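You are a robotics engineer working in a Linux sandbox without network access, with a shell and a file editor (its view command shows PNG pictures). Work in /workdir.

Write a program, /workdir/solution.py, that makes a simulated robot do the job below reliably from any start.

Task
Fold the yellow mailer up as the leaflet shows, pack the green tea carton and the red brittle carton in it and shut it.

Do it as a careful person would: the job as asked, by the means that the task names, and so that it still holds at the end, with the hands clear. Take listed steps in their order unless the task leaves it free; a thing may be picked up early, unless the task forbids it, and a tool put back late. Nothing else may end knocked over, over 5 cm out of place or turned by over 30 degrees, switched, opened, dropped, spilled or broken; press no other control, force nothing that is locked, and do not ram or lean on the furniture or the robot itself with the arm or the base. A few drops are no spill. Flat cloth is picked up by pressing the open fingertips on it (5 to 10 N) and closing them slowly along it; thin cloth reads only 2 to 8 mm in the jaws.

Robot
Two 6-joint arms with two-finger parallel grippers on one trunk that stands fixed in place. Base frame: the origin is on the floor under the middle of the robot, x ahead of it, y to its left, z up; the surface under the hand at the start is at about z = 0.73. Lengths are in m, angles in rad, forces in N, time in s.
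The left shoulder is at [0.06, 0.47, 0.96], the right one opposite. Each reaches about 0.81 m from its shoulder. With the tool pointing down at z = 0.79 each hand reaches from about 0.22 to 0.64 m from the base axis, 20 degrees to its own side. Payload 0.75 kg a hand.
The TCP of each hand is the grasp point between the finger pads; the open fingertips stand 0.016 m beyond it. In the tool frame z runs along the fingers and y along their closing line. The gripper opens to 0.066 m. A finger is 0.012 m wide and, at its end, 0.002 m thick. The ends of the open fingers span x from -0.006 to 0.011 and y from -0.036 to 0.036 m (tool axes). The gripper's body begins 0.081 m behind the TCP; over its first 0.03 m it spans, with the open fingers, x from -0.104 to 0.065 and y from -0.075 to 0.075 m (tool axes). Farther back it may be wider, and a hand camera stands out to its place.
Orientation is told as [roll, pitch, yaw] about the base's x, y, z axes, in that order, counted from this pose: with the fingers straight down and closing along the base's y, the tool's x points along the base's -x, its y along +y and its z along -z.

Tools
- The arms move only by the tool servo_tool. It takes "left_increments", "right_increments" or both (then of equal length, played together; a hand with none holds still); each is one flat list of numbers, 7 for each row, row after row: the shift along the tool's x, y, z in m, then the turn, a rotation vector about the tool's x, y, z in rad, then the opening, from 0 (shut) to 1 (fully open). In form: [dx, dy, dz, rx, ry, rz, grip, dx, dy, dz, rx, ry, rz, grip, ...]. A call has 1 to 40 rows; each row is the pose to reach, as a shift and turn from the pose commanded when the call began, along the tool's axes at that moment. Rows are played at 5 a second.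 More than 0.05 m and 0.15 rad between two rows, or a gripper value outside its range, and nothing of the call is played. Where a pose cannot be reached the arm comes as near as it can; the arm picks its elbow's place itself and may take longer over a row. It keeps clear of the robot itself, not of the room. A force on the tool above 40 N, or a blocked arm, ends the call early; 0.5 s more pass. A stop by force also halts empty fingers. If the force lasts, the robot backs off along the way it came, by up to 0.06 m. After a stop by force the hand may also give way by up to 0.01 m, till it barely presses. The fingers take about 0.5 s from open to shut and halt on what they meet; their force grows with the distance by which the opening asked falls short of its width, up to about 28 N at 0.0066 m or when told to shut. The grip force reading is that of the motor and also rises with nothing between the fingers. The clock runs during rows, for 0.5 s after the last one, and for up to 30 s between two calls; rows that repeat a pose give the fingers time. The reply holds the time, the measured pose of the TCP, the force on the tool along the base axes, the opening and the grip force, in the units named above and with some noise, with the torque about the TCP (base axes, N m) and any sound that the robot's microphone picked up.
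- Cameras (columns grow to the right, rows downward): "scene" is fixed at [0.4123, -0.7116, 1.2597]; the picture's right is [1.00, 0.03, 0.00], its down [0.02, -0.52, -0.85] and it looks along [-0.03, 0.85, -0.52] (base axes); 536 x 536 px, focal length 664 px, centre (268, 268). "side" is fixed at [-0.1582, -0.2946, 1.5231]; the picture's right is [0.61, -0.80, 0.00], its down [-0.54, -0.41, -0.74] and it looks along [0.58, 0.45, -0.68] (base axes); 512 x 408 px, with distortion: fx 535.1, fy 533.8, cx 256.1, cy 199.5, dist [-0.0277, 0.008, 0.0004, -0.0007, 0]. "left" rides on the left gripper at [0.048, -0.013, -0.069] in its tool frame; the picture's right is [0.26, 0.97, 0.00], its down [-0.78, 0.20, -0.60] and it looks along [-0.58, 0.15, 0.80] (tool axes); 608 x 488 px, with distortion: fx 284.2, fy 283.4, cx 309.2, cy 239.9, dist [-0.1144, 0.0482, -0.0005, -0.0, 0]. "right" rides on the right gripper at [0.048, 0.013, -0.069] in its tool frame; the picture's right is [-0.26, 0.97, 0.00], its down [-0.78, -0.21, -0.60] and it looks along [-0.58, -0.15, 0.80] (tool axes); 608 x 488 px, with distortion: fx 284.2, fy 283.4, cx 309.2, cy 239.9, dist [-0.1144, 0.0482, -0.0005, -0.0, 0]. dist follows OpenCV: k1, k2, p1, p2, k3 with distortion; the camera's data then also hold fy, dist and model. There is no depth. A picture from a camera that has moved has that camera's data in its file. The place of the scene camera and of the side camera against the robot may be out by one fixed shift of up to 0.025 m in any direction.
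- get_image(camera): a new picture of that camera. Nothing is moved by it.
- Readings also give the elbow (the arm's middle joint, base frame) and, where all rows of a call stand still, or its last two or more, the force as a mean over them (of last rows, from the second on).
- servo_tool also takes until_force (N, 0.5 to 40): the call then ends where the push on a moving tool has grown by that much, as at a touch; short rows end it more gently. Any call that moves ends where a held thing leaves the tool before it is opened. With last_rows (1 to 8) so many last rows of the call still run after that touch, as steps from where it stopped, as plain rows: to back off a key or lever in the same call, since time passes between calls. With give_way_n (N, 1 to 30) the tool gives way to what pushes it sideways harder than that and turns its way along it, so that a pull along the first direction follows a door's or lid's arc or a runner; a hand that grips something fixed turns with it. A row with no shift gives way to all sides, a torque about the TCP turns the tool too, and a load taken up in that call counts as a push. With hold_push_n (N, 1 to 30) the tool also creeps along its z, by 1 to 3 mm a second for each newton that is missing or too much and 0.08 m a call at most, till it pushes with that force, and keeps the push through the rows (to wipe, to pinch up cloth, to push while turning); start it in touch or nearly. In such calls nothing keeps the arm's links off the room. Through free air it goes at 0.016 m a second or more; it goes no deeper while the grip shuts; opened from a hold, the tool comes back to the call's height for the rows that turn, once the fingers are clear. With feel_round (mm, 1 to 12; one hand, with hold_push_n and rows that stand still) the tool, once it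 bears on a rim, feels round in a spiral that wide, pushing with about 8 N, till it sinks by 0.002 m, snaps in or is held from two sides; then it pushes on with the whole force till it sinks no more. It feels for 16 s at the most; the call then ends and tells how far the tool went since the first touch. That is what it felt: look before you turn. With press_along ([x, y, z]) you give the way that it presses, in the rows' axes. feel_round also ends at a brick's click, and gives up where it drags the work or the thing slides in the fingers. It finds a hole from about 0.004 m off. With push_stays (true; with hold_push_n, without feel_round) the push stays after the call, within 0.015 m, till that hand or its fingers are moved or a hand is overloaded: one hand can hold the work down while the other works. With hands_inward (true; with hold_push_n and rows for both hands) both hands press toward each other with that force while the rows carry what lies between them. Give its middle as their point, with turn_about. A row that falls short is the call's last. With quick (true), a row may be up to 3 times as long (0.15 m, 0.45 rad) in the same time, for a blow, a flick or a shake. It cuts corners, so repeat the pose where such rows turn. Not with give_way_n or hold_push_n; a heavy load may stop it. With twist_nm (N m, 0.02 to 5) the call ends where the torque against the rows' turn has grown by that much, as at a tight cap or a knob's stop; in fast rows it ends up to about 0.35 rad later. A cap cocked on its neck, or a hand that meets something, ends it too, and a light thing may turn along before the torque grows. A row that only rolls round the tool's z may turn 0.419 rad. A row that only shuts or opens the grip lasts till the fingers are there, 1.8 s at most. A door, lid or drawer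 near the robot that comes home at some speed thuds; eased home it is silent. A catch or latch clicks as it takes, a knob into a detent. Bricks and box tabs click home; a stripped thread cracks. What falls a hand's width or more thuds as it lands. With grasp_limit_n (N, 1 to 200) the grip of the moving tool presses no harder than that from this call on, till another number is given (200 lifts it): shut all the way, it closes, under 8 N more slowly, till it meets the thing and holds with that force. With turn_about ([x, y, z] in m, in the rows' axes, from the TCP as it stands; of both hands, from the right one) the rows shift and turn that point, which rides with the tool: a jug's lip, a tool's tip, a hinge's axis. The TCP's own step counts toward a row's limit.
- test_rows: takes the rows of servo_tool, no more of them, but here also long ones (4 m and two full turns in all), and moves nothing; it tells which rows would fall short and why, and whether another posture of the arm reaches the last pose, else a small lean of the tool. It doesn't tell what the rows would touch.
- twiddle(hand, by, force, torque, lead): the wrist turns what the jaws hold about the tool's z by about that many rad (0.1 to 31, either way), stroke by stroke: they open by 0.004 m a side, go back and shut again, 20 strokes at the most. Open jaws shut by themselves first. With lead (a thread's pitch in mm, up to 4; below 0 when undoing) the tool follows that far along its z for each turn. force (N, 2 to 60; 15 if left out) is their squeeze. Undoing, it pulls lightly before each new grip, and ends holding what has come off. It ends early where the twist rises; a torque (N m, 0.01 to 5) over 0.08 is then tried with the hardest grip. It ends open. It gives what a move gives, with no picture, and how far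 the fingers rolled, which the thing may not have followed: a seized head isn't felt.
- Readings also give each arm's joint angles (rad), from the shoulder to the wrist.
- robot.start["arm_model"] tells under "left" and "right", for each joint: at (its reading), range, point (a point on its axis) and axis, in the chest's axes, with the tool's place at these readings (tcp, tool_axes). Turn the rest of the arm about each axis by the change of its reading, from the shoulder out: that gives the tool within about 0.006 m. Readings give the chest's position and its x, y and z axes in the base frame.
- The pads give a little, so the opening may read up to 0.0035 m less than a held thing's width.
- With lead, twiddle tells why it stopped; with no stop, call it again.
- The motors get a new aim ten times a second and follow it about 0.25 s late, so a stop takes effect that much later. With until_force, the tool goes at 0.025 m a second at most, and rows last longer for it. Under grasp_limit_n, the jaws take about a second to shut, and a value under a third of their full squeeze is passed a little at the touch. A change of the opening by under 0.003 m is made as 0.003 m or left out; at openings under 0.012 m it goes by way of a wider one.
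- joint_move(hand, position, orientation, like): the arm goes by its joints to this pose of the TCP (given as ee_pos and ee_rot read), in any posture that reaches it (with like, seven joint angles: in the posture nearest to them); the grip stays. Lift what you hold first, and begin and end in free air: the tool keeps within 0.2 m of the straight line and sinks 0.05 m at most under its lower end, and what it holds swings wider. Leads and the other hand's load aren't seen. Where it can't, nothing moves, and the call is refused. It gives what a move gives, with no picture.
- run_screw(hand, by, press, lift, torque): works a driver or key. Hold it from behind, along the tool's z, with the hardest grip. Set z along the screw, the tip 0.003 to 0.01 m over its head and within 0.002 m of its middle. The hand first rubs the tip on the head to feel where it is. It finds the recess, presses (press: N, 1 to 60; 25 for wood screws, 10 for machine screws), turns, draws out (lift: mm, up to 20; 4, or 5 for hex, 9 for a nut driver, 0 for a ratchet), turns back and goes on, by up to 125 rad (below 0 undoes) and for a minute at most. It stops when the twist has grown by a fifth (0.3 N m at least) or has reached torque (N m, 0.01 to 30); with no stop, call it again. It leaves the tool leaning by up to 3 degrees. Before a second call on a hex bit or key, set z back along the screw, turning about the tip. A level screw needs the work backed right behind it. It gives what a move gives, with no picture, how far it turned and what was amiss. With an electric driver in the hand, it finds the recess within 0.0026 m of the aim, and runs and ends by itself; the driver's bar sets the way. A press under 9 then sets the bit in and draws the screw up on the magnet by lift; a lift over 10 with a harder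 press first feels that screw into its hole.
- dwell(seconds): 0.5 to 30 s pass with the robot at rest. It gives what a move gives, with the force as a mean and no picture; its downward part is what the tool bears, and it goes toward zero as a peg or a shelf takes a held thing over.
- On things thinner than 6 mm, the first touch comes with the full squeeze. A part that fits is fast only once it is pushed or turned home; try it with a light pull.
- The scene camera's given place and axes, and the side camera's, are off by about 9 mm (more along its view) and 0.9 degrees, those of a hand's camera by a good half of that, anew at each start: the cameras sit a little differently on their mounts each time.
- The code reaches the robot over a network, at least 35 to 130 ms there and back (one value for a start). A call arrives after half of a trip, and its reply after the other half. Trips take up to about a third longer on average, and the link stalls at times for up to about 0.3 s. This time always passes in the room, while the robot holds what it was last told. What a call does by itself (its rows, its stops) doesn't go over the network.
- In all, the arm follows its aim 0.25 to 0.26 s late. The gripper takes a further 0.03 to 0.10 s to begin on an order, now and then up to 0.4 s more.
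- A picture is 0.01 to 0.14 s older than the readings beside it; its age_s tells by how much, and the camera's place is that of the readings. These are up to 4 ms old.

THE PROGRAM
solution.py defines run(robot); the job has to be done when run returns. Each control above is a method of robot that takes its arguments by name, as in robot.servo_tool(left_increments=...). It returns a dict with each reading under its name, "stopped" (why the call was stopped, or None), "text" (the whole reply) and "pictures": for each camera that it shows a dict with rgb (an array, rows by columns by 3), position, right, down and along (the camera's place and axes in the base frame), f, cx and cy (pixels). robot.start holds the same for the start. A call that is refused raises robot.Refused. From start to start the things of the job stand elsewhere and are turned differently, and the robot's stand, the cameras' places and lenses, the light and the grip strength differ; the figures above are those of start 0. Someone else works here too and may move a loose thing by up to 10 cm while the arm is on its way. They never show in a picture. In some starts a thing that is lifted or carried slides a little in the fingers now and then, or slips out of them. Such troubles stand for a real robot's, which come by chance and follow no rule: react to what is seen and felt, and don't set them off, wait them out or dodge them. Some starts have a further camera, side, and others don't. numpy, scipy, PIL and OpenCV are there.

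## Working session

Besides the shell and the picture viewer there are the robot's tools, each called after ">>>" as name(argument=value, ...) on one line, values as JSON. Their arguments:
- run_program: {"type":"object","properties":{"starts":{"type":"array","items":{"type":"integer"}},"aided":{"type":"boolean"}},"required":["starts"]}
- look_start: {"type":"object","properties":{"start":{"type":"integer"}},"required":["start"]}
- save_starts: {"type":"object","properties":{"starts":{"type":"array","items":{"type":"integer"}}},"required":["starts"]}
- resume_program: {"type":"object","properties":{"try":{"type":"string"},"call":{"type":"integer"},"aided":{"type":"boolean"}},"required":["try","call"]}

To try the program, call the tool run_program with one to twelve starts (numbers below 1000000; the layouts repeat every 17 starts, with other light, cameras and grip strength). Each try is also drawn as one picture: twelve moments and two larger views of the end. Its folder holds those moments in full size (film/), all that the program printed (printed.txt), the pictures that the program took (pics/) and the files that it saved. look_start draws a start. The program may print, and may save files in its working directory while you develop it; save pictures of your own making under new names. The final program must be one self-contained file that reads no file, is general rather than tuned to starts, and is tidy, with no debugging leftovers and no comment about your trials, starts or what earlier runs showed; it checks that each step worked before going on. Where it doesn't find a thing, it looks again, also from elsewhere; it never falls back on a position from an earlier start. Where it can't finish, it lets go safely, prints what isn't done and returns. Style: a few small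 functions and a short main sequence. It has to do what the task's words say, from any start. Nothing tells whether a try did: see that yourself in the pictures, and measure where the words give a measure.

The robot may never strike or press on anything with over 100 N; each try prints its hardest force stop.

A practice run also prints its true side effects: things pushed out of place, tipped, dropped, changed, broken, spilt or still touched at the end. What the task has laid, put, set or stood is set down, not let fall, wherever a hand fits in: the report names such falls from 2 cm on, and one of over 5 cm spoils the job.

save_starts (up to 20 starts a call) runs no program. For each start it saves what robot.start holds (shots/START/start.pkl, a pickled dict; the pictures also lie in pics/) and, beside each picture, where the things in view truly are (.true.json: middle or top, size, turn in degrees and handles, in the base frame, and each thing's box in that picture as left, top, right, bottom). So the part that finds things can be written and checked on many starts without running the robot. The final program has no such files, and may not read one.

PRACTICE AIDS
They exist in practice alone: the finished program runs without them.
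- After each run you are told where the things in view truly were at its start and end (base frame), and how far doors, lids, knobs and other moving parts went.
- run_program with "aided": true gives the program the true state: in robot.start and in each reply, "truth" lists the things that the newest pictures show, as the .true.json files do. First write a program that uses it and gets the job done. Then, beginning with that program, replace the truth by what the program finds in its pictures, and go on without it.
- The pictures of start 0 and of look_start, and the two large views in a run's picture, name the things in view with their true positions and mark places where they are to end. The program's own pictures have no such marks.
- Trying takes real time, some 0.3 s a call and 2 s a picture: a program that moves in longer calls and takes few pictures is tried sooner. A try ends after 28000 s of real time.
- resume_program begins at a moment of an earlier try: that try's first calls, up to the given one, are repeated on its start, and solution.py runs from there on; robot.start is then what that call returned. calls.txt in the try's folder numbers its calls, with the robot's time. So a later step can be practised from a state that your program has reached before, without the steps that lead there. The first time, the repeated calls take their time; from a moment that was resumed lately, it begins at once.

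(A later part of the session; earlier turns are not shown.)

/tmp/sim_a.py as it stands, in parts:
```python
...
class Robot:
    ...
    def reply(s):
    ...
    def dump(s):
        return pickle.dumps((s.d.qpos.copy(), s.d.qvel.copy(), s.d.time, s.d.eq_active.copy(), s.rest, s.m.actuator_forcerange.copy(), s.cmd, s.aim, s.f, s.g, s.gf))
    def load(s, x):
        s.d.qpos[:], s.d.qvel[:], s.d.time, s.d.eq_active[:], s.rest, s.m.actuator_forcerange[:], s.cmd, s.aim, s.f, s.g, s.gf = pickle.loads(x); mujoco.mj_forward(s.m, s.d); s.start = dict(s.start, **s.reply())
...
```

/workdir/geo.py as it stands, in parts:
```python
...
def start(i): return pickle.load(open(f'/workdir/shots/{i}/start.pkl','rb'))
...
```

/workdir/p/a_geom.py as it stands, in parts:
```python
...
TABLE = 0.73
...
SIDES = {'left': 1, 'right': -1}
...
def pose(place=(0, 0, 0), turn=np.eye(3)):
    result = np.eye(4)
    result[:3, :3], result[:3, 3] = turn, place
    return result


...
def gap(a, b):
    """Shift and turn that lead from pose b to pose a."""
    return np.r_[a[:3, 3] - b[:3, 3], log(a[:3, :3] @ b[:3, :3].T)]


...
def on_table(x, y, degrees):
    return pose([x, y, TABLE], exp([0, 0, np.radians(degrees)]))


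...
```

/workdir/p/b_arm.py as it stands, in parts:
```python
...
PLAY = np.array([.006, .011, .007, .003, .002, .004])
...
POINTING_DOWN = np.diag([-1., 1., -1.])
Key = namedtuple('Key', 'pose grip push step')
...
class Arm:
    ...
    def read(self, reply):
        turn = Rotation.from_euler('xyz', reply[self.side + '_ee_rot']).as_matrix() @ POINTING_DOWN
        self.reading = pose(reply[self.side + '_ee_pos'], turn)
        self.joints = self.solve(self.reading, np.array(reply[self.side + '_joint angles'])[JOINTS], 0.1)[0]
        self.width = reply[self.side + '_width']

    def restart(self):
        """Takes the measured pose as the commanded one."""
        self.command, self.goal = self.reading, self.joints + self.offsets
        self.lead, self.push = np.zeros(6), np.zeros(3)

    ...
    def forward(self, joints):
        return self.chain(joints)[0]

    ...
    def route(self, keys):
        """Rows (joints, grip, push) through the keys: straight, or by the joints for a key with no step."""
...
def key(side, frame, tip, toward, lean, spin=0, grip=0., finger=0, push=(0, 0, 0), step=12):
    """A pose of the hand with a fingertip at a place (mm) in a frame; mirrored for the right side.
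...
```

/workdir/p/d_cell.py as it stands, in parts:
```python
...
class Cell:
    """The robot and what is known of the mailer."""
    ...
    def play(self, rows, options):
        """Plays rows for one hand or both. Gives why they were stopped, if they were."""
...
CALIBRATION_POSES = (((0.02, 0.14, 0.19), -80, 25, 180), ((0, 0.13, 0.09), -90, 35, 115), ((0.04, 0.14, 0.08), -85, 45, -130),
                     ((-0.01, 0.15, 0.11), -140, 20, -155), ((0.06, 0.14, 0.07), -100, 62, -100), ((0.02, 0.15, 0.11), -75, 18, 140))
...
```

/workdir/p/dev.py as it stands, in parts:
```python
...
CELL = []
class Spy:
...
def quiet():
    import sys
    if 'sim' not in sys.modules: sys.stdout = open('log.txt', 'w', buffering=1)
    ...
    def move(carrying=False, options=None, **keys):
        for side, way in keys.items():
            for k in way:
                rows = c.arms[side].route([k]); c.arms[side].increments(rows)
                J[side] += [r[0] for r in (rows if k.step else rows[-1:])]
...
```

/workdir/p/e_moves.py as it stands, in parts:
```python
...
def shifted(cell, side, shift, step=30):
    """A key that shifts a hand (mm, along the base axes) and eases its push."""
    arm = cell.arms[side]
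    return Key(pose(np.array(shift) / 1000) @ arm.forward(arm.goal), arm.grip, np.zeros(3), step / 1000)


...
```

```bash
cd /workdir && cat p/c_see.py
```

```text
# ---------------------------------------------------------------- seeing the mailer

NAMES = list(PANELS)
Edges = namedtuple('Edges', 'panel points outward joins')
Fit = namedtuple('Fit', 'score share place angles cameras information')


def lineage(name):
    return lineage(PANELS[name].parent) + [name] if name else []


def sides_of(outline):
    """Start, end and outward normal of each side of an outline."""
    starts = np.array(outline, float)
    ends = np.roll(starts, -1, axis=0)
    turning = np.sign(np.sum(starts[:, 0] * ends[:, 1] - starts[:, 1] * ends[:, 0]))
    return starts, ends, unit(ends - starts)[:, ::-1] * (turning, -turning)


def make_edges(spacing=4):
    """Points along the panels' outlines and the floor's slots, with the panel that each is joined to."""
    slots = [[(a * 18, b * 84.3), (a * 41.3, b * 84.3), (a * 41.3, b * 89.2), (a * 18, b * 89.2)]
             for a in (1, -1) for b in (1, -1)]
    loops = [(index, panel.outline, 1) for index, panel in enumerate(PANELS.values())] + [(0, slot, -1) for slot in slots]
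    found = []
    for index, outline, sign in loops:
        for start, end, normal in zip(*sides_of(outline)):
            count = int(np.linalg.norm(end - start) / spacing)
            for point in start + np.outer((np.arange(count) + 0.5) / max(count, 1), end - start):
                beyond = [other for other, panel in enumerate(PANELS.values())
                          if cv2.pointPolygonTest(np.float32(panel.outline), tuple(point + 0.7 * normal), False) > 0]
                joins = -2 if sign < 0 else beyond[0] if beyond else -1
                found.append((index, np.r_[point, BOARD / 2] / 1000, np.r_[sign * normal, 0], joins))
    return Edges(*map(np.array, zip(*found)))


EDGES = make_edges()
HULLS = [sides_of(cv2.convexHull(np.float32(panel.outline))[:, 0] / 1000) for panel in PANELS.values()]
HANGS_ON = np.array([[crease in lineage(name) for crease in CREASES] for name in NAMES])


def first_hit(frames, eye, points):
    """Along the ray to each point: how far behind the point the first panel lies, and which it is."""
    parts = np.full((len(NAMES), len(points)), np.inf)
    for name, frame in frames.items():
        index = NAMES.index(name)
        starts, _, normals = HULLS[index]
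        origin, rays = apply(inv(frame), eye), (points - eye) @ frame[:3, :3]
        part = (BOARD / 2000 - origin[2]) / (rays[:, 2] + 1e-12)
        spots = origin[:2] + part[:, None] * rays[:, :2]
        inside = (spots @ normals.T < np.sum(starts * normals, axis=1)).all(axis=1) & (part > 0)
        parts[index, inside] = part[inside]
    behind = (parts.min(axis=0) - 1) * np.linalg.norm(points - eye, axis=1)
    return behind, np.where(np.isfinite(behind), parts.argmin(axis=0), -3)


def disc(radius):
    return cv2.getStructuringElement(cv2.MORPH_ELLIPSE, (2 * radius + 1, 2 * radius + 1))


class View:
    """A picture, what its pixels show, the pose of its camera and the doubt in that pose."""

    def __init__(self, picture, frame, doubt):
        self.frame, self.doubt = frame, np.repeat(doubt, 3)
        self.focal = np.array([picture['f'], picture.get('fy', picture['f'])])
        self.centre, self.distortion = np.array([picture['cx'], picture['cy']]), picture.get('dist', [0] * 5)
        rgb = np.float32(picture['rgb'])
        smooth = cv2.GaussianBlur(rgb, (0, 0), 1.2)
        self.red, self.green, self.blue = np.moveaxis(smooth / (smooth.sum(axis=2, keepdims=True) + 12), 2, 0)
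        self.yellow = (self.green - self.blue > 0.17) & (self.red > self.green - 0.06)
        grey = np.uint8((np.abs(self.red - self.blue) < 0.11) & (np.abs(self.red - self.green) < 0.1))
        self.hidden = cv2.dilate(cv2.morphologyEx(grey, cv2.MORPH_OPEN, disc(5)), disc(4)) > 0
        self.votes = np.float32(2 * self.yellow - 1) * ~self.hidden
        yellowness = cv2.GaussianBlur(rgb[..., 1] - rgb[..., 2], (0, 0), 0.8)
        weight = cv2.dilate(np.uint8(self.yellow), disc(2)) * ~self.hidden / (cv2.dilate(yellowness, disc(3)).clip(0) + 15)
        self.slopes = np.dstack([cv2.Sobel(yellowness, -1, *way) / 4 * weight for way in ((1, 0), (0, 1))])

    def project(self, points, frame=None):
        """Pixels of points in the base frame; far outside the picture for those not ahead of the camera."""
        local = apply(inv(self.frame if frame is None else frame), points)
        flat = local[..., :2] / np.maximum(local[..., 2:], 1e-4)
        square = np.sum(flat ** 2, axis=-1, keepdims=True).clip(0, 4)
        k1, k2, p1, p2, _ = self.distortion
        flat = flat * (1 + k1 * square + k2 * square ** 2 + 2 * flat.clip(-2, 2) @ [[p2], [p1]]) + square * [p2, p1]
        return (flat * self.focal + self.centre).clip(-9000, 9000)

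    def sample(self, image, pixels, outside=0):
        pixels = np.float32(pixels)
        return cv2.remap(np.float32(image) if image.dtype == bool else image, pixels.reshape(-1, *pixels.shape[-2:]),
                         None, cv2.INTER_LINEAR, borderValue=outside).reshape(*pixels.shape[:-1], *image.shape[2:])

    def cover(self, frames, camera):
        """The yellow area that the panels cover in the picture, less the other area (square cm)."""
        mask = np.zeros(self.votes.shape, np.uint8)
        for name, frame in frames.items():
            rim = EDGES.points[(EDGES.panel == NAMES.index(name)) & (EDGES.joins != -2)]
            cv2.fillPoly(mask, [np.int32(self.project(apply(frame, rim), camera).round())], 1)
        return self.votes[mask > 0].sum() * (100 * np.linalg.norm(frames['floor'][:3, 3] - camera[:3, 3]) / self.focal[0]) ** 2

    def outline(self, frames, camera):
        """The mailer's edges that the camera should show: panel, place, outward direction and more."""
        eye = camera[:3, 3]
        edges = Edges(*(column[np.isin(EDGES.panel, [NAMES.index(name) for name in frames])] for column in EDGES))
        every = np.array([frames.get(name, np.zeros((4, 4))) for name in NAMES])
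        stack = every[edges.panel]
        points = np.einsum('nij,nj->ni', stack[:, :3, :3], edges.points) + stack[:, :3, 3]
        outward, faces = np.einsum('nij,nj->ni', stack[:, :3, :3], edges.outward), stack[:, :3, 2]
        rays, along = unit(points - eye), np.cross(faces, outward)
        across, facing = unit(np.cross(along, rays)), np.sum(faces * rays, axis=1)
        across *= np.sign(np.sum(across * outward, axis=1))[:, None]
        behind, met = first_hit(frames, eye, points + 0.0035 * across)
        crease = edges.joins >= 0
        shown = (first_hit(frames, eye, points - 0.0015 * outward)[0] > -0.002) & (np.abs(facing) > 0.1)
        shown &= (edges.joins == -2) | (behind > 0.003)
        shown &= ~crease | (facing * np.sum(every[edges.joins, :3, 2] * rays, axis=1) < 0)
        points = points + BOARD / 2000 * np.where(crease[:, None], across, -np.sign(facing)[:, None] * faces)
        either = (met >= 0) & (edges.joins != -2) & (crease | (np.sum(outward * rays, axis=1) > -0.2))
        shown &= self.sample(self.hidden, self.project(points, camera), 1) < 0.1
        return [column[shown] for column in (edges.panel, points, across, along, either)]

    def match(self, frames, camera, reach):
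        """Seeks each edge within reach (m) in the picture.

        Gives the panels, the points, how the pixel miss changes as a point moves, the miss, the pixels
        per metre, each edge's weight and how clearly it was found.
        """
        panels, points, across, along, either = self.outline(frames, camera)
        if not len(points):
            return panels, points, points, *np.zeros((4, 0))
        pixels = self.project(points, camera)
        change = np.stack([self.project(points + step, camera) - pixels for step in np.eye(3) * 1e-4], axis=2) / 1e-4
        tangent = np.einsum('nij,nj->ni', change, along)
        normal = unit(tangent)[:, ::-1] * (1, -1)
        scale = np.einsum('ni,nij,nj->n', normal, change, across)
        normal, scale = normal * np.sign(scale)[:, None], np.abs(scale)
        window = np.clip(reach * scale, 1.5, 45)[:, None]
        steps = np.arange(-1.3 * window.max() - 1, 1.3 * window.max() + 1, 0.6)
        slopes = self.sample(self.slopes, pixels[:, None] + steps[:, None] * normal[:, None])
        drop = -np.sum(slopes * normal[:, None], axis=2)
        drop = np.where(either[:, None], np.abs(drop), drop.clip(0)) * (drop / (np.linalg.norm(slopes, axis=2) + 1e-6)) ** 6
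        peaks = (drop >= np.roll(drop, 1, axis=1)) & (drop >= np.roll(drop, -1, axis=1))
        clear = peaks * np.clip((drop - 0.03) / np.where(either, 0.08, 0.2)[:, None], 0, 1) * np.exp(-(steps / window) ** 2)
        best, rows = (clear * (1 + drop)).argmax(axis=1).clip(1, len(steps) - 2), np.arange(len(points))
        before, peak, after = (drop[rows, best + side] for side in (-1, 0, 1))
        miss = steps[best] + 0.3 * np.clip((before - after) / np.minimum(before - 2 * peak + after, -1e-6), -1, 1)
        weight = np.minimum(1, np.linalg.norm(tangent, axis=1) * 0.004 / 6)
        return panels, points, np.einsum('ni,nij->nj', normal, change), miss, scale, weight, clear[rows, best]


def rate(views, cameras, frames, reach):
    """How well the pictures bear out the mailer's edges, and the share of them that is found."""
    matches = [view.match(frames, camera, reach) for view, camera in zip(views, cameras)]
    found, sought = sum(match[5] @ match[6] for match in matches), sum(match[5].sum() for match in matches)
    return found - 0.3 * sought, found / (sought + 5)


def fit(views, place, angles, doubt, reaches, unknown=()):
    """Fits the mailer's place, its creases and the cameras' poses to the edges in the views.

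    The doubt is that of the place (6 numbers) and of the creases; panels on unknown creases are left out.
    """
    spread = np.concatenate([doubt] + [view.doubt for view in views])
    state, first = np.zeros(len(spread)), len(doubt)

    def model():
        bent = {name: angles[name] + np.degrees(change) for name, change in zip(CREASES, state[6:])}
        frames = panel_frames(moved(place, state[:6]), bent)
        cameras = [moved(view.frame, change) for view, change in zip(views, state[first:].reshape(-1, 6))]
        return bent, frames, {name: frames[name] for name in NAMES if not set(lineage(name)) & set(unknown)}, cameras
    for reach in reaches:
        _, frames, known, cameras = model()
        hinges = np.array([apply(frames[name], np.r_[PANELS[name].hinge, BOARD / 2] / 1000) for name in CREASES])
        axes = np.array([frames[name][:3, :3] @ PANELS[name].axis for name in CREASES])
        blocks = []
        for index, (view, camera) in enumerate(zip(views, cameras)):
            panels, points, sense, miss, scale, weight, clear = view.match(known, camera, reach)
            rows = np.zeros((len(points), len(state)))
            rows[:, :6] = np.c_[sense, np.cross(points - frames['floor'][:3, 3], sense)]
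            rows[:, 6:first] = np.einsum('ni,nci->nc', sense, np.cross(axes, points[:, None] - hinges)) * HANGS_ON[panels]
            rows[:, first + 6 * index:][:, :6] = -np.c_[sense, np.cross(points - camera[:3, 3], sense)]
            noise = np.hypot(0.4, scale * reach / 4)
            blocks.append((rows / noise[:, None], miss / noise, weight * np.sqrt(clear) / 3))
        rows, misses, weights = (np.concatenate(column) for column in zip(*blocks))
        change = np.zeros(len(state))
        for _ in range(6):
            weighted = rows.T * weights / (1 + (misses - rows @ change) ** 2)
            information = weighted @ rows + np.diag(spread ** -2.)
            change = np.linalg.solve(information, weighted @ misses - state / spread ** 2)
        state += change
    bent, frames, known, cameras = model()
    score, share = rate(views, cameras, known, 0.002)
    return Fit(score - np.sum((state / spread) ** 2) / 2, share, frames['floor'], bent, cameras, information)


def seek(views, angles):
    """The place on the table at which the mailer, folded as it is, covers the most yellow."""
    lattice = np.mgrid[-117:290:18, -225:226:18].reshape(2, -1).T
    points = []
    for name, frame in panel_frames(np.eye(4), angles).items():
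        starts, _, normals = HULLS[NAMES.index(name)]
        inside = (lattice / 1000 @ normals.T < np.sum(starts * normals, axis=1)).all(axis=1)
        points += list(apply(frame, np.pad(lattice[inside] / 1000, ((0, 0), (0, 1)))))
    best = (0, 0.36, 0.14, 0)
    for shifts, turns in ((np.linspace(-0.18, 0.18, 19), np.arange(-90, 91, 10)), (np.linspace(-0.02, 0.02, 9), np.arange(-10, 11, 2))):
        spots = np.array([(best[1] + x, best[2] + y, 0) for x in shifts for y in shifts])
        found = []
        for degrees in best[3] + turns:
            spread = spots[:, None] + apply(on_table(0, 0, degrees), points)
            cover = sum(view.sample(view.votes, view.project(spread)).mean(axis=1) for view in views)
            found.append((cover.max(), *spots[cover.argmax(), :2], degrees))
        best = max(found)
    check(best[0] > 0.1, 'the mailer is not in sight')
    return on_table(*best[1:])


# ---------------------------------------------------------------- seeing the table and the cartons

GRID_STEP = 0.003
GRID = np.mgrid[0.1:0.85:GRID_STEP, -0.35:0.75:GRID_STEP].transpose(1, 2, 0)
Carton = namedtuple('Carton', 'name side size')
RED = Carton('red brittle carton', 'right', np.array([0.110, 0.042, 0.017]))
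GREEN = Carton('green tea carton', 'left', np.array([0.105, 0.044, 0.019]))


def from_above(view, mask, height=0.):
    """A mask of the picture, laid out over the grid at a height above the table."""
    return view.sample(mask, view.project(np.dstack([GRID, np.full(GRID.shape[:2], TABLE + height)]))) > 0.5


def carton_mask(view, carton):
    if carton is RED:
        mask = view.red - 2 * view.green + view.blue > 0.24
    else:
        mask = (view.green - view.red > 0.13) & (view.green > view.blue - 0.02)
    return cv2.morphologyEx(np.uint8(mask), cv2.MORPH_OPEN, disc(1))


def carton_corners(carton, place):
    return apply(place, np.mgrid[-0.5:1, -0.5:1, 0:2].reshape(3, -1).T * carton.size)


def fit_carton(view, carton, mask, place):
    """Fits the carton's silhouette to the patch of its colour. Gives the mean miss (m) and the place."""
    corners = view.project(carton_corners(carton, place))
    near = cv2.fillConvexPoly(np.zeros_like(mask), cv2.convexHull(np.int32(corners)), 1)
    count, labels = cv2.connectedComponents(mask)
    pixels = np.argwhere(np.isin(labels, np.unique(labels[(near & mask) > 0])))[:, ::-1]
    if len(pixels) < 40:
        return np.inf, place
    ways = np.array([(np.cos(turn), np.sin(turn)) for turn in np.linspace(0, 2 * np.pi, 48, endpoint=False)])
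    outermost = pixels[(pixels @ ways.T).argmax(axis=0)]
    cut_off = view.sample(view.hidden, outermost + 3 * ways, 1) > 0.5
    scale = view.focal[0] / np.linalg.norm(place[:3, 3] - view.frame[:3, 3])

    def misses(change):
        model = view.project(carton_corners(carton, moved(place, np.r_[change[:2], 0, 0, 0, change[2]])))
        miss = (np.sum(outermost * ways, axis=1) + 0.5 - (model @ ways.T).max(axis=0)) / scale
        return np.where(cut_off, miss.clip(0), miss)
    change = least_squares(misses, np.zeros(3), x_scale=(1, 1, 20), loss='soft_l1', f_scale=0.001).x
    miss = np.abs(misses(change)).mean() + 0.006 * cut_off.mean() + 0.7 / scale
    return miss, moved(place, np.r_[change[:2], 0, 0, 0, change[2]])


def find_carton(views, carton, height=0.):
    """The carton's place (the middle of its underside) if it lies flat at this height, else None."""
    found = [(0.008, None)]
    for view in views:
        mask = carton_mask(view, carton)
        plan = cv2.morphologyEx(np.uint8(from_above(view, mask > 0, height + carton.size[2] / 2)), cv2.MORPH_CLOSE, disc(3))
        for contour in cv2.findContours(plan, cv2.RETR_EXTERNAL, cv2.CHAIN_APPROX_SIMPLE)[0]:
            middle, (width, length), degrees = cv2.minAreaRect(contour[..., ::-1].copy())
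            if 0.06 < max(width, length) * GRID_STEP < 0.17 and 0.025 < min(width, length) * GRID_STEP < 0.1:
                start = on_table(*GRID[0, 0] + np.array(middle) * GRID_STEP, degrees + 90 * (length > width))
                found.append(fit_carton(view, carton, mask, pose((0, 0, height)) @ start))
    return min(found, key=lambda candidate: candidate[0])[1]
```

```bash
cd /workdir && echo "--- 30"; ./lg 050_start30 12 | head -40; echo "--- 31"; ./lg 050_start31 12 | head -36
```

```text
--- 30
## 12 shut the lid
281 t550 side pinch err -1,-3,1 w2 F 0,1,2 | 377,32 2 | LLW -0.2
282 t559 lid down err -1,-1,4 w2 F 3,2,-1 | 379,33 2 tilt 1 | lid 77 LWT 96 LIW 83 LLW -15 RWT 94 RLW -18
283 t562 lid up err -1,-1,2 w2 F -6,1,2 | 378,35 1 | lid 12 LLW 0.8 RLW -7.1
287   SEE 158 0.67 374,34,1 moved 4,3,-1 vs -4,-1,0 RLW -0(-7)
288 t569 pinched err -1,-1,2 w2 F -4,-5,0 | 378,36 0 | RIW 85 RLW -0.6
289 t571 handed err -1,0,1 w46 F 5,-1,-6 | 377,35 1 | 
290 t580 pinched err -2,0,0 w2 F -4,3,1 | 377,36 1 | 
291 t584 twist err -2,-1,0 w2 F -3,6,3 | 377,34 1 | LLW 67 RLW 67
292 t587 cocked err 3,8,0 w4 F -3,10,4 | 383,37 1 | TF 56 LLW 86 RLW 85
292 t587 cocked err 1,-4,2 w5 F -5,-11,-1 | 383,37 1 | 
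293 t589 low err 5,6,1 w6 F 1,2,4 | 387,36 2 tilt 1 | lid 40 RLW 88
294 t591 wings free err 0,2,1 w20 F 2,-4,-6 | 381,39 4 | 
299   SEE 87 0.72 375,40,4 moved 1,6,3 vs -6,1,0 TF 55
301 t606 backed err -1,0,-3 w0 F 10,-3,-6 | 381,39 4 | 
302 t610 bent err 1,-1,5 w46 F 5,8,0 | 382,39 4 | lid 46 TF 118
TEXT 303 ['stopped in row 6 (right hand): the held thing left the tool']
304 t613 in err 1,-2,2 w40 F -3,-7,8 | 384,38 5 | lid 63 LLW 88
305 t615 in err 5,-2,3 w42 F -1,1,6 | 384,38 5 | lid 68 TF 122
311   SEE 101 0.64 371,41,7 moved -3,1,3 vs -5,2,0 TF 93(104)
313 t632 pressed err -3,0,-2 w0 F 2,0,4 | 376,39 7 | lid 90 TF 90
319   SEE 182 0.68 372,37,7 moved 1,-4,0 vs -4,-2,0 RLW 71(89)
Trouble: the lid does not stay shut.
319 t639 TROUBLE  | 376,39 7 | 
331   SEE 212 0.73 372,38,7 moved 0,1,0 vs -4,-1,0 RLW 74(89)
Trouble: the left hand cannot reach [0.288 0.124 0.734].
331 t654 TROUBLE  | 376,39 7 | 
343   SEE 205 0.72 372,38,7 moved 0,0,0 vs -4,-1,0 RLW 74(89)
Trouble: the left hand cannot reach [0.289 0.124 0.733].
343 t667 TROUBLE  | 376,39 7 | 
355   SEE 211 0.72 372,38,7 moved 0,0,0 vs -4,-1,0 RLW 74(89)
Trouble: the left hand cannot reach [0.289 0.124 0.734].
355 t681 TROUBLE  | 376,39 7 | 
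NOT DONE shut the lid
--- 31
## 12 shut the lid
276 t536 side pinch err 0,-3,1 w2 F -3,2,4 | 363,30 1 | LLW -0.5
277 t545 lid down err -1,-2,3 w2 F 2,2,0 | 365,30 1 tilt 1 | lid 77 LWT 96 LIW 84 LLW -16 RWT 93 RLW -19
278 t549 lid up err -1,-1,2 w2 F -6,1,3 | 361,34 -1 tilt 1 | lid 13 LLW 1.6 RLW -7.7
282   SEE 211 0.71 366,33,-1 moved -1,4,-2 vs 4,-1,0 RLW -1(-8)
283 t556 pinched err -1,-1,2 w2 F -5,-6,0 | 362,35 -2 tilt 1 | RIW 86 RLW -2.2
284 t558 handed err -1,-2,1 w46 F 5,-2,-6 | 362,34 -2 | 
285 t567 pinched err -2,0,-1 w2 F -5,6,0 | 361,34 -1 | 
286 t572 twist err -1,0,0 w2 F -2,5,2 | 361,33 -1 | LLW 67 RLW 67
287 t574 cocked err 2,7,-1 w5 F -4,10,1 | 367,33 -1 | TF 56 LLW 86 RLW 87
287 t574 cocked err 3,-7,2 w5 F -4,-8,2 | 367,33 -1 | 
288 t577 low err 5,7,0 w6 F 2,2,3 | 371,34 0 | lid 40 LLW 88
289 t579 wings free err 1,2,1 w20 F 3,-3,-6 | 367,35 1 | 
294   SEE 113 0.71 370,35,2 moved 4,2,3 vs 3,0,1 TF 55
296 t594 backed err -2,0,-3 w0 F 10,-5,-7 | 366,34 2 | 
297 t598 bent err 1,-1,6 w46 F 4,9,0 | 367,34 2 | lid 44 TF 118
298 t600 in err 0,-2,1 w39 F -2,2,6 | 367,34 2 | lid 62 TF 121
299 t601 in err 2,-3,2 w41 F -2,1,6 | 367,34 2 | lid 68 TF 119
305   SEE 124 0.69 366,33,3 moved -3,-2,1 vs 4,0,0 TF 90(104)
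307 t619 pressed err -2,-3,-3 w0 F 1,0,4 | 362,32 3 | lid 89 TF 91 RLW 89
313   SEE 235 0.73 366,33,3 moved 0,0,0 vs 4,1,0 TF 86(91) LLW 69(89)
Trouble: the lid does not stay shut.
313 t625 TROUBLE  | 362,32 3 | 
325   SEE 257 0.78 367,31,3 moved 1,-2,0 vs 5,-1,0 TF 87(91) LLW 51(89)
Trouble: the left hand cannot reach [0.289 0.151 0.742].
325 t639 TROUBLE  | 362,32 3 | 
337   SEE 238 0.76 367,32,3 moved 0,0,0 vs 5,0,0 LLW 58(89)
Trouble: the left hand cannot reach [0.287 0.145 0.745].
337 t653 TROUBLE  | 362,32 3 | 
349   SEE 229 0.75 367,31,3 moved 0,0,0 vs 5,-1,0 TF 87(91) LLW 51(89)
Trouble: the left hand cannot reach [0.289 0.151 0.742].
349 t667 TROUBLE  | 362,32 3 | 
NOT DONE shut the lid
```

```bash
cd /workdir && for k in 24 27 28 33; do echo "--- $k"; ./lg 050_start$k 12 | tail -8; done; echo "--- 18"; ./lg 050_start18 7 7;  ./lg 050_start18 11
```

```text
--- 24
306 t619 bent err 1,0,3 w46 F 2,7,-2 | 384,36 -2 | lid 45 TF 115
307 t621 in err 0,-1,0 w39 F -2,2,5 | 384,36 -2 | lid 62
308 t622 in err 4,-3,1 w40 F 0,1,6 | 384,36 -2 | lid 67 TF 117
314   SEE 140 0.64 378,33,-1 moved -1,-2,1 vs -2,-2,0 TF 94(104)
315 t640 pressed err -2,-2,-2 w0 F 2,1,5 | 379,34 -1 | lid 88 TF 92
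321   SEE 223 0.78 377,33,-1 moved -1,0,0 vs -2,-1,0 TF 86(91)
DONE
323 t646 peek  | 379,34 -1 | 
--- 27
TEXT 338 ['stopped in row 7 (right hand): the held thing left the tool']
339 t693 in err -1,-1,1 w41 F -5,-5,6 | 369,28 0 | lid 62 TF 119 RLW 88
340 t694 in err 1,-1,1 w41 F 0,2,5 | 370,28 0 | lid 70
346   SEE 107 0.74 368,37,2 moved -3,-1,2 vs 3,9,0 TF 92(103)
348 t713 pressed err -4,-2,-2 w0 F 1,1,5 | 364,28 2 | lid 89 TF 91 LLW 89
354   SEE 224 0.80 368,36,2 moved 1,-1,0 vs 4,8,0 TF 85(91) RLW 85(89)
DONE
356 t719 peek  | 364,28 2 | 
--- 28
TEXT 279 ['stopped in row 7 (right hand): the held thing left the tool']
280 t604 in err -2,-1,1 w41 F -6,-7,8 | 382,35 -3 | lid 64
281 t605 in err 1,0,3 w41 F 0,3,5 | 383,35 -3 | lid 70
286   SEE 113 0.73 372,37,-1 moved -3,0,3 vs -3,1,-1 TF 92(102) LLW 90
287 t622 pressed err -5,-2,-3 w0 F -1,-1,5 | 374,36 0 | lid 91 TF 89
292   SEE 153 0.75 372,33,0 moved 0,-4,0 vs -2,-3,0 RWT 94
DONE
294 t628 peek  | 374,36 0 | 
--- 33
288 t598 bent err 1,0,3 w45 F 3,7,0 | 384,43 0 | lid 45 TF 115
289 t600 in err 1,-2,0 w40 F -2,1,5 | 385,42 1 | lid 63
290 t602 in err 1,-4,0 w41 F -1,0,6 | 385,40 1 | lid 70 TF 110
296   SEE 118 0.62 371,36,2 moved -4,-3,2 vs -5,-4,-1 TF 93(103) LLW 91(89)
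297 t619 pressed err -3,-2,-4 w0 F 2,0,4 | 374,39 3 | lid 90 TF 90
303   SEE 176 0.69 367,35,2 moved -5,-1,0 vs -6,-3,-1 TF 82(90)
DONE
305 t626 peek  | 373,38 3 | 
--- 18
## 7 fold the right side
184 t357 pinch err -2,0,0 w2 F 0,0,4 | 386,110 -1 | 
187 t369 ear over err 45,-39,-9 w0 F -1,-17,10 | 394,122 6 | FW 91 RBE 34 ROW -0.7 RWT 0.2 RLW -5.5
190 t384 ear over err 7,-9,-12 w0 F -3,-5,5 | 391,119 3 | RFE 146
195   SEE 112 0.61 389,119,3 moved 4,7,3 vs -2,0,0 RFE 83 RBE 33 RLW 1(-6)
197 t400 ear over err 43,-39,-9 w0 F -2,-17,11 | 398,128 8 | RFE 85 RBE 36 RLW -10
202   SEE 120 0.64 391,123,4 moved 3,4,1 vs -3,1,0 RBE 34
203 t414 ear over err 42,-41,-8 w0 F -1,-17,10 | 400,130 9 | 
208   SEE 149 0.67 391,123,3 moved 0,1,-1 vs -2,0,-1 RBE 36
Trouble: the right ears do not stay in.
208 t416 TROUBLE  | 393,123 4 | RLW -0.4
220   SEE 271 0.76 387,122,5 moved -4,-1,1 vs -3,0,1
221 t441 pinch err -2,1,1 w2 F 1,0,5 | 388,121 4 | 
224 t452 ear over err 6,-9,-8 w0 F -6,-9,9 | 389,123 5 | RBE 162
229   SEE 171 0.69 387,123,5 moved 0,1,0 vs -2,0,0 RBE 93
231 t461 lifted err 5,-14,-3 w66 F -10,-13,14 | 387,162 5 tilt 7 | RBE? 94
232 t464 down err 7,-12,-3 w66 F -6,-9,11 | 389,123 5 | ROW 5.7 RWT 2.6 RIW 2.2
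233 t471 up err 12,-14,-11 w66 F -6,-13,6 | 390,124 6 | RFE 91 ROW 90 RWT 26 RIW 7.2
238   SEE 93 0.57 388,124,6 moved 1,0,1 vs -2,1,0 ROW 47(90)
241 t490 squeeze err 2,2,2 w8 F -4,-4,7 | 395,126 7 | RBE 90 RWT 70 RIW 110
TEXT 243 ['heard: click, click']
243 t493 slid err -2,-1,-7 w10 F -6,-7,2 | 394,123 6 | RWT 80 RIW 100
244 t495 out err 1,-7,-19 w26 F 1,0,-4 | 394,124 6 | 
246 t507 seated err -1,-5,-18 w0 F 1,0,-5 | 394,78 17 | 
251   SEE 223 0.74 393,77,17 moved 5,-47,11 vs -1,-1,0
## 11 fold the tuck flap
325 t628 pinch err 1,0,2 w2 F -5,4,4 | 377,56 0 | lid? -1.4
330   SEE 227 0.74 368,29,1 moved 4,3,1 vs -3,-1,0
332 t641 pinched err -1,-2,0 w2 F -4,2,3 | 373,30 1 | 
333 t646 twist err -2,-1,0 w2 F -5,2,5 | 377,30 1 | lid 1.0 TF 114 LLW -5.3
334 t653 tuck free err 1,-2,0 w40 F 7,-3,-6 | 377,31 1 | TF 59
339   SEE 189 0.74 374,30,1 moved 5,2,-1 vs -3,-1,0 TF 60 LLW -3
## 12 shut the lid
340 t662 side pinch err -2,-2,0 w2 F -4,2,3 | 377,31 1 | LLW -0.4
341 t670 lid down err -1,-2,4 w2 F 4,0,0 | 378,31 0 tilt 1 | BW 91 lid 77 LWT 96 LIW 84 LLW -15 RWT 91 RLW -22
342 t674 lid up err -1,0,1 w2 F -6,1,2 | 375,36 -2 | lid 13 LLW 2.4 RLW -9.2
346   SEE 170 0.67 372,36,-2 moved -2,6,-2 vs -3,0,0 RWT 92 RLW -0(-9)
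347 t682 pinched err 2,-6,-7 w2 F -2,-3,3 | 375,37 -2 tilt 1 | RIW 88 RLW -1.2
348 t684 handed err 1,0,0 w46 F 6,-2,-6 | 374,37 -2 | 
349 t692 pinched err -2,1,-2 w2 F -5,4,1 | 373,36 -1 | 
350 t696 twist err -1,0,-1 w2 F -3,6,1 | 375,35 -1 | LLW 66 RLW 67
351 t698 cocked err 2,5,-1 w6 F -4,9,1 | 381,35 0 tilt 1 | lid 15 TF 57 LLW 84 RLW 87
351 t698 cocked err 4,-10,-10 w4 F -3,-9,2 | 381,35 0 tilt 1 | 
352 t701 low err 2,3,1 w6 F 2,-1,2 | 383,34 -1 tilt 2 | lid 40 LLW 88
353 t703 wings free err -1,-2,2 w20 F 1,-6,-8 | 346,36 1 tilt 6 | TF 54
TEXT 354 ['stopped in row 4 (left hand): the force on the tool passed its limit at 46 N']
Trouble: stopped in row 4 (left hand): the force on the tool passed its limit at 46 N.
354 t704 TROUBLE  | 274,36 -1 tilt 30 | 
366   SEE 122 0.76 254,32,0 moved -118,-4,2 vs -2,0,0 lid 20 TF 50 LLW 50 RLW 46
367 t732 pinched err 4,-1,-1 w2 F -1,1,0 | 261,32 0 tilt 1 | lid 19 TF 50 LLW 50 RLW 46
368 t735 twist err 0,0,-1 w2 F -1,4,-1 | 249,34 0 tilt 6 | LLW 67 RLW 67
369 t738 cocked err 7,6,-1 w6 F -2,9,0 | 260,37 0 tilt 4 | LLW 88 RLW 85
369 t738 cocked err 8,-7,-3 w5 F -1,-8,1 | 260,37 0 tilt 4 | 
Trouble: a pose is out of reach.
370 t740 TROUBLE  | 265,35 1 tilt 1 | lid 30
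382   SEE 117 0.75 250,37,7 moved -5,4,7 vs -1,0,0 lid 29 LLW 84 RLW 85
Trouble: a pose is out of reach.
383 t765 TROUBLE  | 251,37 7 | LLW 85
396   SEE 111 0.77 249,37,7 moved -1,1,0 vs -2,0,0
Trouble: a pose is out of reach.
397 t787 TROUBLE  | 251,37 7 | 
NOT DONE shut the lid
```

```bash
cd /workdir && cat > p/x23.py <<'EOF'
def anchor(cell, side, target):
    arm = cell.arms[side]
    like = cell.reply[side + '_joint angles']
    rot = Rotation.from_matrix(target[:3, :3] @ POINTING_DOWN).as_euler('xyz')
    t = cell.reply['t']
    cell.reply = cell.robot.joint_move(hand=side, position=[float(v) for v in target[:3, 3]], orientation=[float(v) for v in rot], like=[float(v) for v in like])
    arm.read(cell.reply); arm.restart(); arm.command = target
    print('anchor', side, round(cell.reply['t'] - t, 2), (gap(arm.reading, target) * 1000).round(1), cell.reply['stopped'])
def run(robot):
    cell = Cell(Spy(robot)); CELL[:] = []
    middle = pose([.34, .1, TABLE])
    P = {side: key(side, middle, (20, 140, 190), -80, 25, 180, grip=1, step=None) for side in SIDES}
    def tour():
        for tip, *posture in CALIBRATION_POSES[1:4]:
            cell.move(**{side: [key(side, middle, np.array(tip) * 1000, *posture, grip=1, step=None)] for side in SIDES})
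            print(*[(gap(a.reading, a.forward(a.goal)) * 1000).round(1) for a in cell.arms.values()])
        cell.move(**{side: [P[side]] for side in SIDES})
    cell.move(**{side: [P[side]] for side in SIDES}); tour()
    for k in range(2):
        for side in SIDES: anchor(cell, side, P[side].pose)
        tour()
        stop = cell.play({'right': cell.arms['right'].route([shifted(cell, 'right', (30, -40, 50))])}, {'until_force': 0.5}); print('stop', stop)
        cell.move(**{side: [P[side]] for side in SIDES})
EOF
./mkp p/x23.py
```

```text
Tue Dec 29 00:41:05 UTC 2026
```

>>> run_program(starts=[18], aided=true)

```text
start 18: the program ran to its end; ended at 47 s after 21 calls; force stops 0; side effects: none; picture: runs/051_start18/film.png
truly, at the start (base frame, m): yellow mailer middle [0.33, 0.088, 0.731], turned -81.0 degrees; green tea carton middle [0.539, 0.328, 0.739], turned 161.0 degrees; yellow mailer inside top [0.334, 0.088, 0.733], turned -81.0 degrees; red brittle carton middle [0.558, -0.118, 0.738], turned 147.0 degrees; green tea mat middle [0.377, -0.715, 0.732], turned -90.0 degrees; banded mug middle [0.389, -0.416, 0.77], turned 177.0 degrees; yellow mailer left wall top middle [0.305, 0.248, 0.731], turned to 0.0 degrees (shut 90.0, open 0.0); yellow mailer left outer wall middle [0.31, 0.212, 0.731], turned to -0.0 degrees (shut 90.0, open 0.0); yellow mailer left inner wall middle [0.299, 0.282, 0.731], turned to 0.0 degrees (shut 90.0, open 0.0); yellow mailer left back ear middle [0.399, 0.215, 0.731], turned to 0.0 degrees (shut 90.0, open 0.0); banded cup middle [0.282, -0.417, 0.762], turned 177.0 degrees; small mesh pot middle [0.515, -0.435, 0.774], turned 180.0 degrees; tea setting leaflet middle [0.673,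 -0.695, 0.863], turned -90.0 degrees; yellow mailer left front ear middle [0.225, 0.187, 0.731], turned to -0.0 degrees (shut 90.0, open 0.0); yellow mailer left lid wing middle [0.488, 0.22, 0.731], turned to -0.0 degrees (shut 90.0, open 0.0); yellow mailer back wall middle [0.418, 0.102, 0.731], turned to -0.0 degrees (shut 90.0, open 0.0)
truly, at the end (base frame, m): yellow mailer middle [0.33, 0.088, 0.731], turned -81.0 degrees; green tea carton middle [0.539, 0.328, 0.739], turned 161.0 degrees; yellow mailer inside top [0.334, 0.088, 0.733], turned -81.0 degrees; red brittle carton middle [0.558, -0.118, 0.738], turned 147.0 degrees; yellow mailer right outer wall middle [0.35, -0.037, 0.731], turned to -0.0 degrees (shut 90.0, open 0.0); yellow mailer right wall top middle [0.356, -0.072, 0.731], turned to 0.0 degrees (shut 90.0, open 0.0); yellow mailer left back ear middle [0.399, 0.215, 0.731], turned to 0.0 degrees (shut 90.0, open 0.0); yellow mailer right inner wall middle [0.361, -0.107, 0.731], turned to 0.0 degrees (shut 90.0, open 0.0); yellow mailer left wall top middle [0.305, 0.248, 0.731], turned to 0.0 degrees (shut 90.0, open 0.0); yellow mailer left outer wall middle [0.31, 0.212, 0.731], turned to -0.0 degrees (shut 90.0, open 0.0); yellow mailer left inner wall middle [0.299, 0.282, 0.731], turned to 0.0 degrees (shut 90.0, open 0.0); yellow mailer right back ear middle [0.435, -0.012, 0.731], turned to 0.0 degrees (shut 90.0, open 0.0); yellow mailer right front ear middle [0.262, -0.04, 0.731], turned to -0.0 degrees (shut 90.0, open 0.0); yellow mailer left lid wing middle [0.488, 0.22, 0.731], turned to -0.0 degrees (shut 90.0, open 0.0); yellow mailer left front ear middle [0.225, 0.187, 0.731], turned to -0.0 degrees (shut 90.0, open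 0.0); yellow mailer back wall middle [0.418, 0.102, 0.731], turned to -0.0 degrees (shut 90.0, open 0.0)
truly, parts that move: yellow mailer left wall top turns from 90 (shut) to 0 (open) degrees: 0 at the start, 0 to 0 on the way, 0 at the end; yellow mailer left outer wall turns from 90 (shut) to 0 (open) degrees: -0 at the start, -0 to -0 on the way, -0 at the end; yellow mailer left inner wall turns from 90 (shut) to 0 (open) degrees: 0 at the start, 0 to 0 on the way, 0 at the end; yellow mailer left back ear turns from 90 (shut) to 0 (open) degrees: 0 at the start, 0 to 0 on the way, 0 at the end; yellow mailer left front ear turns from 90 (shut) to 0 (open) degrees: -0 at the start, -0 to -0 on the way, -0 at the end; yellow mailer left lid wing turns from 90 (shut) to 0 (open) degrees: -0 at the start, -0 to -0 on the way, -0 at the end; yellow mailer back wall turns from 90 (shut) to 0 (open) degrees: -0 at the start, -0 to -0 on the way, -0 at the end; yellow mailer right outer wall turns from 90 (shut) to 0 (open) degrees: -0 at the start, -0 to -0 on the way, -0 at the end
[ 0.3 -0.7  2.  -2.5 -5.7 -4.5] [  0.9  -6.6 -10.  -26.9  -6.7   5.7]
[ 0.1 -1.2  2.  -4.1  7.   4.3] [  1.5  -6.1  -9.9 -25.5  -5.4  -2.2]
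[-1.4 -1.2  1.4 -3.6 -1.7 -4.3] [  1.5  -6.6  -9.5 -24.8  -2.7  -2.9]
anchor left 0.9 [-0.3  1.7 -1.8  4.9  2.9 -1.5] None
anchor right 0.8 [ -3.3  -2.1 -11.2 -21.9  16.1  -1.3] None
[-2.2  2.7 -4.3 11.9 13.6 -3. ] [ -3.1  -4.6  -8.9 -22.3   9.8   2. ]
[-4.8  2.  -6.2  8.2 21.6  0.4] [ -3.8  -4.4 -10.1 -17.9  16.1  -0.3]
[-4.6  2.9 -4.7 10.3 14.8  0.1] [ -2.9  -3.3  -9.5 -14.1  15.9  -3.1]
TEXT 12 ["stopped in row 1 (right hand): the force on the tool changed by as much as was asked; the commanded pose now lies on the row's line, as far along as the tool got"]
stop stopped in row 1 (right hand): the force on the tool changed by as much as was asked; the commanded pose now lies on the row's line, as far along as the tool got
anchor left 0.9 [-1.3 -0.1 -2.4  0.7  9.3 -1.5] None
anchor right 0.8 [-1.8 -1.1 -4.5 -7.3  6.4 -1.4] None
[-3.2  1.7 -4.5  7.5 16.1  0.9] [ -4.9  -4.3  -8.9 -20.9  15.5   2.6]
[-3.8  2.1 -4.9  4.2 15.9  2.4] [ -3.7  -4.   -9.5 -16.7  14.4   1.7]
[-5.   1.9 -4.9  7.6 17.  -3.3] [ -2.8  -3.8  -9.6 -15.8  17.4  -3. ]
TEXT 20 ["stopped in row 1 (right hand): the force on the tool changed by as much as was asked; the commanded pose now lies on the row's line, as far along as the tool got"]
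stop stopped in row 1 (right hand): the force on the tool changed by as much as was asked; the commanded pose now lies on the row's line, as far along as the tool got
```

```bash
cd /workdir && cat > an12.py <<'EOF'
import sys, pickle, glob
for f in ('p/a_geom.py','p/b_arm.py'): exec(open(f).read())
from an10 import arms_of
np.set_printoptions(precision=1, suppress=True, linewidth=200)
ALL = pickle.load(open('/tmp/all.pkl','rb'))
def skew(p): return np.array([[0,-p[2],p[1]],[p[2],0,-p[0]],[-p[1],p[0],0]])
for (d,h), R in ALL.items():
    segs = [[]]; why = ['start']
    for r in R:
        if r['stop']: segs.append([]); why.append(str(r['n']) + ' ' + r['stop'][-30:])
        if r['free'] and np.abs(r['aim']-r['q']).max() < .06 and np.linalg.cond(r['J']) < 60: segs[-1].append(r)
    for s, w in zip(segs, why):
        if len(s) > 5:
            e = np.array([r['aim']-r['q']-r['lead']/PLAY*[.0043,.0105,.0085,.003,.0024,.0055] for r in s])*1000
            print(d[-2:], h[0], len(s), np.median(e,0), e.std(0), w)
EOF
python3 an12.py | sort -k2,2 -s; for k in 18 19 20 23 24 25 27 28 30 31 32 33; do python3 - <<EOF
import pickle,glob
import json
try:
    s = pickle.load(open('/workdir/shots/$k/start.pkl','rb')); print($k, s['left_ee_pos'], s['left_ee_rot'], s['right_ee_pos'], s['right_ee_rot'])
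except Exception as e: pass
EOF
done
```

```text
18 l 49 [ 0.5 -2.4  0.5 -2.4 -2.3  1.2] [3.9 5.9 5.  6.9 4.9 6.1] start
18 l 16 [-4.1 -6.5  1.4  1.8  0.6  0.1] [9.8 5.8 6.4 9.1 4.8 7.2] 354 d pose is now the measured one
19 l 8 [-1.9 -2.   3.3 -0.4 -1.1 -2.4] [2.6 4.6 1.5 4.6 3.5 3.3] start
19 l 55 [ 0.9  9.1 -0.5  3.2  2.1  1.7] [4.6 5.5 6.4 5.4 5.4 6.1] 66 d pose is now the measured one
20 l 46 [ 2.4 -4.8  1.4 -0.3 -1.4  2.7] [10.2  7.2  5.4  9.2  5.  10.3] start
23 l 62 [ 0.8 -4.8  2.3  2.2 -5.1 -2.2] [7.6 7.3 4.4 7.7 6.1 4.9] start
24 l 40 [ 0.6 -3.9  2.9  1.8 -3.7 -0.5] [3.3 5.7 5.2 6.8 5.2 5.2] start
25 l 20 [ 4.1 -0.7 -0.5  5.5 -1.6  2.4] [5.1 4.2 4.7 5.6 6.  5.1] start
25 l 52 [ -4.3   9.6 -12.8   0.5  -3.4   2.6] [6.3 5.3 7.6 8.8 5.9 9.9] 132 d pose is now the measured one
27 l 11 [ 2.5 -0.4  1.   8.8 -0.6 -4.7] [3.  3.  4.1 7.2 4.2 5.7] start
27 l 22 [ 1.1 -0.6 -1.  -4.2  3.3  6.2] [ 6.1  4.8  6.8 10.4  5.8 11.9] 75 d pose is now the measured one
27 l 22 [ 0.1 -2.7 -0.9  0.6 -2.9  0.6] [3.7 3.8 3.5 5.5 3.9 7. ] 177 d pose is now the measured one
28 l 42 [ 2.1 -2.   0.9  9.7  0.3 -5.5] [6.4 5.2 4.8 6.4 5.9 6.5] start
30 l 21 [ 3.2 -0.6  3.4  2.8 -0.2 -2.1] [6.4 4.  3.7 8.7 2.3 6.1] start
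30 l 22 [ 0.2 -1.8 -3.8 -2.4 -0.9  1.3] [3.  4.4 3.7 5.1 4.6 7.3] 147 d pose is now the measured one
30 l 18 [  7.    8.6 -13.  -13.5   0.5  16.3] [4.1 5.8 4.7 3.5 3.2 7.3] 303 d pose is now the measured one
31 l 20 [ 1.6 -3.5  3.   6.4 -0.4 -2.8] [6.  4.4 3.4 6.3 4.1 3.2] start
31 l 36 [ 2.3 -3.2 -5.6 -9.1 -2.1 12.4] [3.9 3.9 3.9 8.4 3.8 9.8] 146 d pose is now the measured one
32 l 14 [ 0.9 -1.3  1.4  2.8  1.5 -2. ] [2.3 2.1 3.7 4.2 2.4 6.2] start
32 l 45 [-5.8 -1.3  9.3  8.  -4.3 -5.8] [13.2  5.   4.6  7.4  5.8  6.6] 111 d pose is now the measured one
33 l 35 [ 2.5 -3.7  3.  10.8 -1.8 -4.9] [6.  7.  5.  6.7 5.4 4. ] start
18 r 25 [  1.8 -17.5  -1.3  26.2   5.1  -8.7] [6.3 8.6 5.9 5.2 7.  5.8] start
18 r 16 [-6.2 -7.6  0.5  2.9 -3.8 -6. ] [12.2  3.7  4.4  7.4  5.8  9.1] 354 d pose is now the measured one
19 r 24 [ 0.4 -4.3 -2.5 -1.1 -0.6 -0.7] [ 2.1  4.3  5.6  9.9  4.5 11.5] 66 d pose is now the measured one
20 r 37 [-0.8  1.9 -3.4 -4.8 -2.2  3.9] [3.1 7.6 6.  6.3 5.3 6.9] start
23 r 33 [  2.8   1.9  -6.1 -14.8   0.5  15.9] [5.1 6.7 5.5 7.1 5.6 8.2] start
24 r 37 [-0.5 -4.5  0.2 -4.2 -3.6  2.9] [3.1 5.3 4.6 7.6 4.6 7.5] start
25 r 14 [-0.7 -0.9  1.9 -3.9 -3.3  2.7] [ 3.9  5.2  4.5 11.   3.9 11.3] start
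25 r 29 [  3.6   8.9 -23.3 -20.6  17.2  12.2] [ 4.9  9.7 11.6 11.2  8.4 12.5] 132 d pose is now the measured one
27 r 22 [-0.3  2.4 -6.4  0.7  1.4 -1. ] [3.8 5.2 8.5 8.5 7.  9.2] 177 d pose is now the measured one
28 r 36 [ 0.8 -4.2  0.3 -6.7 -3.6  4. ] [ 3.1  5.2  6.7  9.3  5.1 10. ] start
30 r 15 [ 0.2 -6.   0.3 -4.9 -2.1  2. ] [1.9 4.6 4.5 6.9 4.  5.4] start
30 r 22 [ 2.2  1.  -4.8  0.2 -0.1  2.5] [ 3.4  6.3  5.1  9.5  4.7 11.1] 147 d pose is now the measured one
30 r 20 [  4.8   0.5  -6.9 -18.1  -0.8  13.1] [2.8 3.8 4.2 8.2 4.1 8.1] 303 d pose is now the measured one
31 r 14 [ 0.1 -3.1 -0.3 -5.6 -4.4  2.3] [ 1.9  4.4  4.  11.3  4.  10.6] start
31 r 38 [  1.8   5.  -12.6  -8.1   4.5  10.7] [ 2.8  6.1  6.4 13.9  6.8 14.2] 146 d pose is now the measured one
32 r 23 [ 2.2 -4.1 -3.6 -4.5 -2.8  4.7] [2.2 3.4 2.5 7.3 4.  7.6] 111 d pose is now the measured one
33 r 30 [ 0.7 -4.4 -1.4 -7.2 -2.1  6.3] [3.9 6.2 7.  8.7 3.7 8.1] start
```

```bash
cd /workdir && python3 - <<'EOF'
import pickle, numpy as np
ALL = pickle.load(open('/tmp/all.pkl','rb'))
out = {}
for h in ('left','right'):
    R = [r for r in ALL['runs/050_start24', h] if r['moved'] and r['n'] > 20]
    keep = []
    for r in R:
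        T = r['want'].copy()
        if T[2,3] < .80: T[2,3] += .04
        if T[2,3] < .80: T[2,3] = .80
        q = r['goal']
        if all(np.abs(q - p).max() > .35 for p, _ in keep) and np.linalg.cond(r['J']) < 60: keep.append((q, T))
    print(h, len(keep)); out[h] = [T for _, T in keep]
pickle.dump(out, open('tour.pkl','wb'))
EOF
cat > p/x23.py <<'EOF'
def anchor(cell, side, target):
    arm = cell.arms[side]
    like = cell.reply[side + '_joint angles']
    rot = Rotation.from_matrix(target[:3, :3] @ POINTING_DOWN).as_euler('xyz')
    cell.reply = cell.robot.joint_move(hand=side, position=[float(v) for v in target[:3, 3]], orientation=[float(v) for v in rot], like=[float(v) for v in like])
    arm.read(cell.reply); arm.restart(); arm.command = target
    print('anchor', side, (gap(arm.reading, target) * 1000).round(1), cell.reply['stopped'])
def run(robot):
    quiet(); cell = Cell(Spy(robot)); CELL[:] = [cell]
    for side in SIDES: print(robot.start[side + '_ee_pos'], robot.start[side + '_ee_rot']); anchor(cell, side, cell.arms[side].reading)
    keep(cell, 's1')
    tour = pickle.load(open('/workdir/tour.pkl', 'rb'))
    for side in SIDES:
        cell.move(**{s: [key(s, on_table(0.36, 0.1, 0), (-10, 330, 220), -85, 32, 180, 1, step=None)] for s in SIDES})
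        for T in tour[side]:
            try: cell.move(**{side: [Key(pose((0, 0, .03)) @ T, 1, np.zeros(3), None)]})
            except Trouble as t:
                print(t)
                if 'cannot reach' not in str(t): anchor(cell, side, cell.arms[side].reading)
EOF
./mkp p/x23.py
```

```text
left 32
right 28
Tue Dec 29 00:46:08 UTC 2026
```

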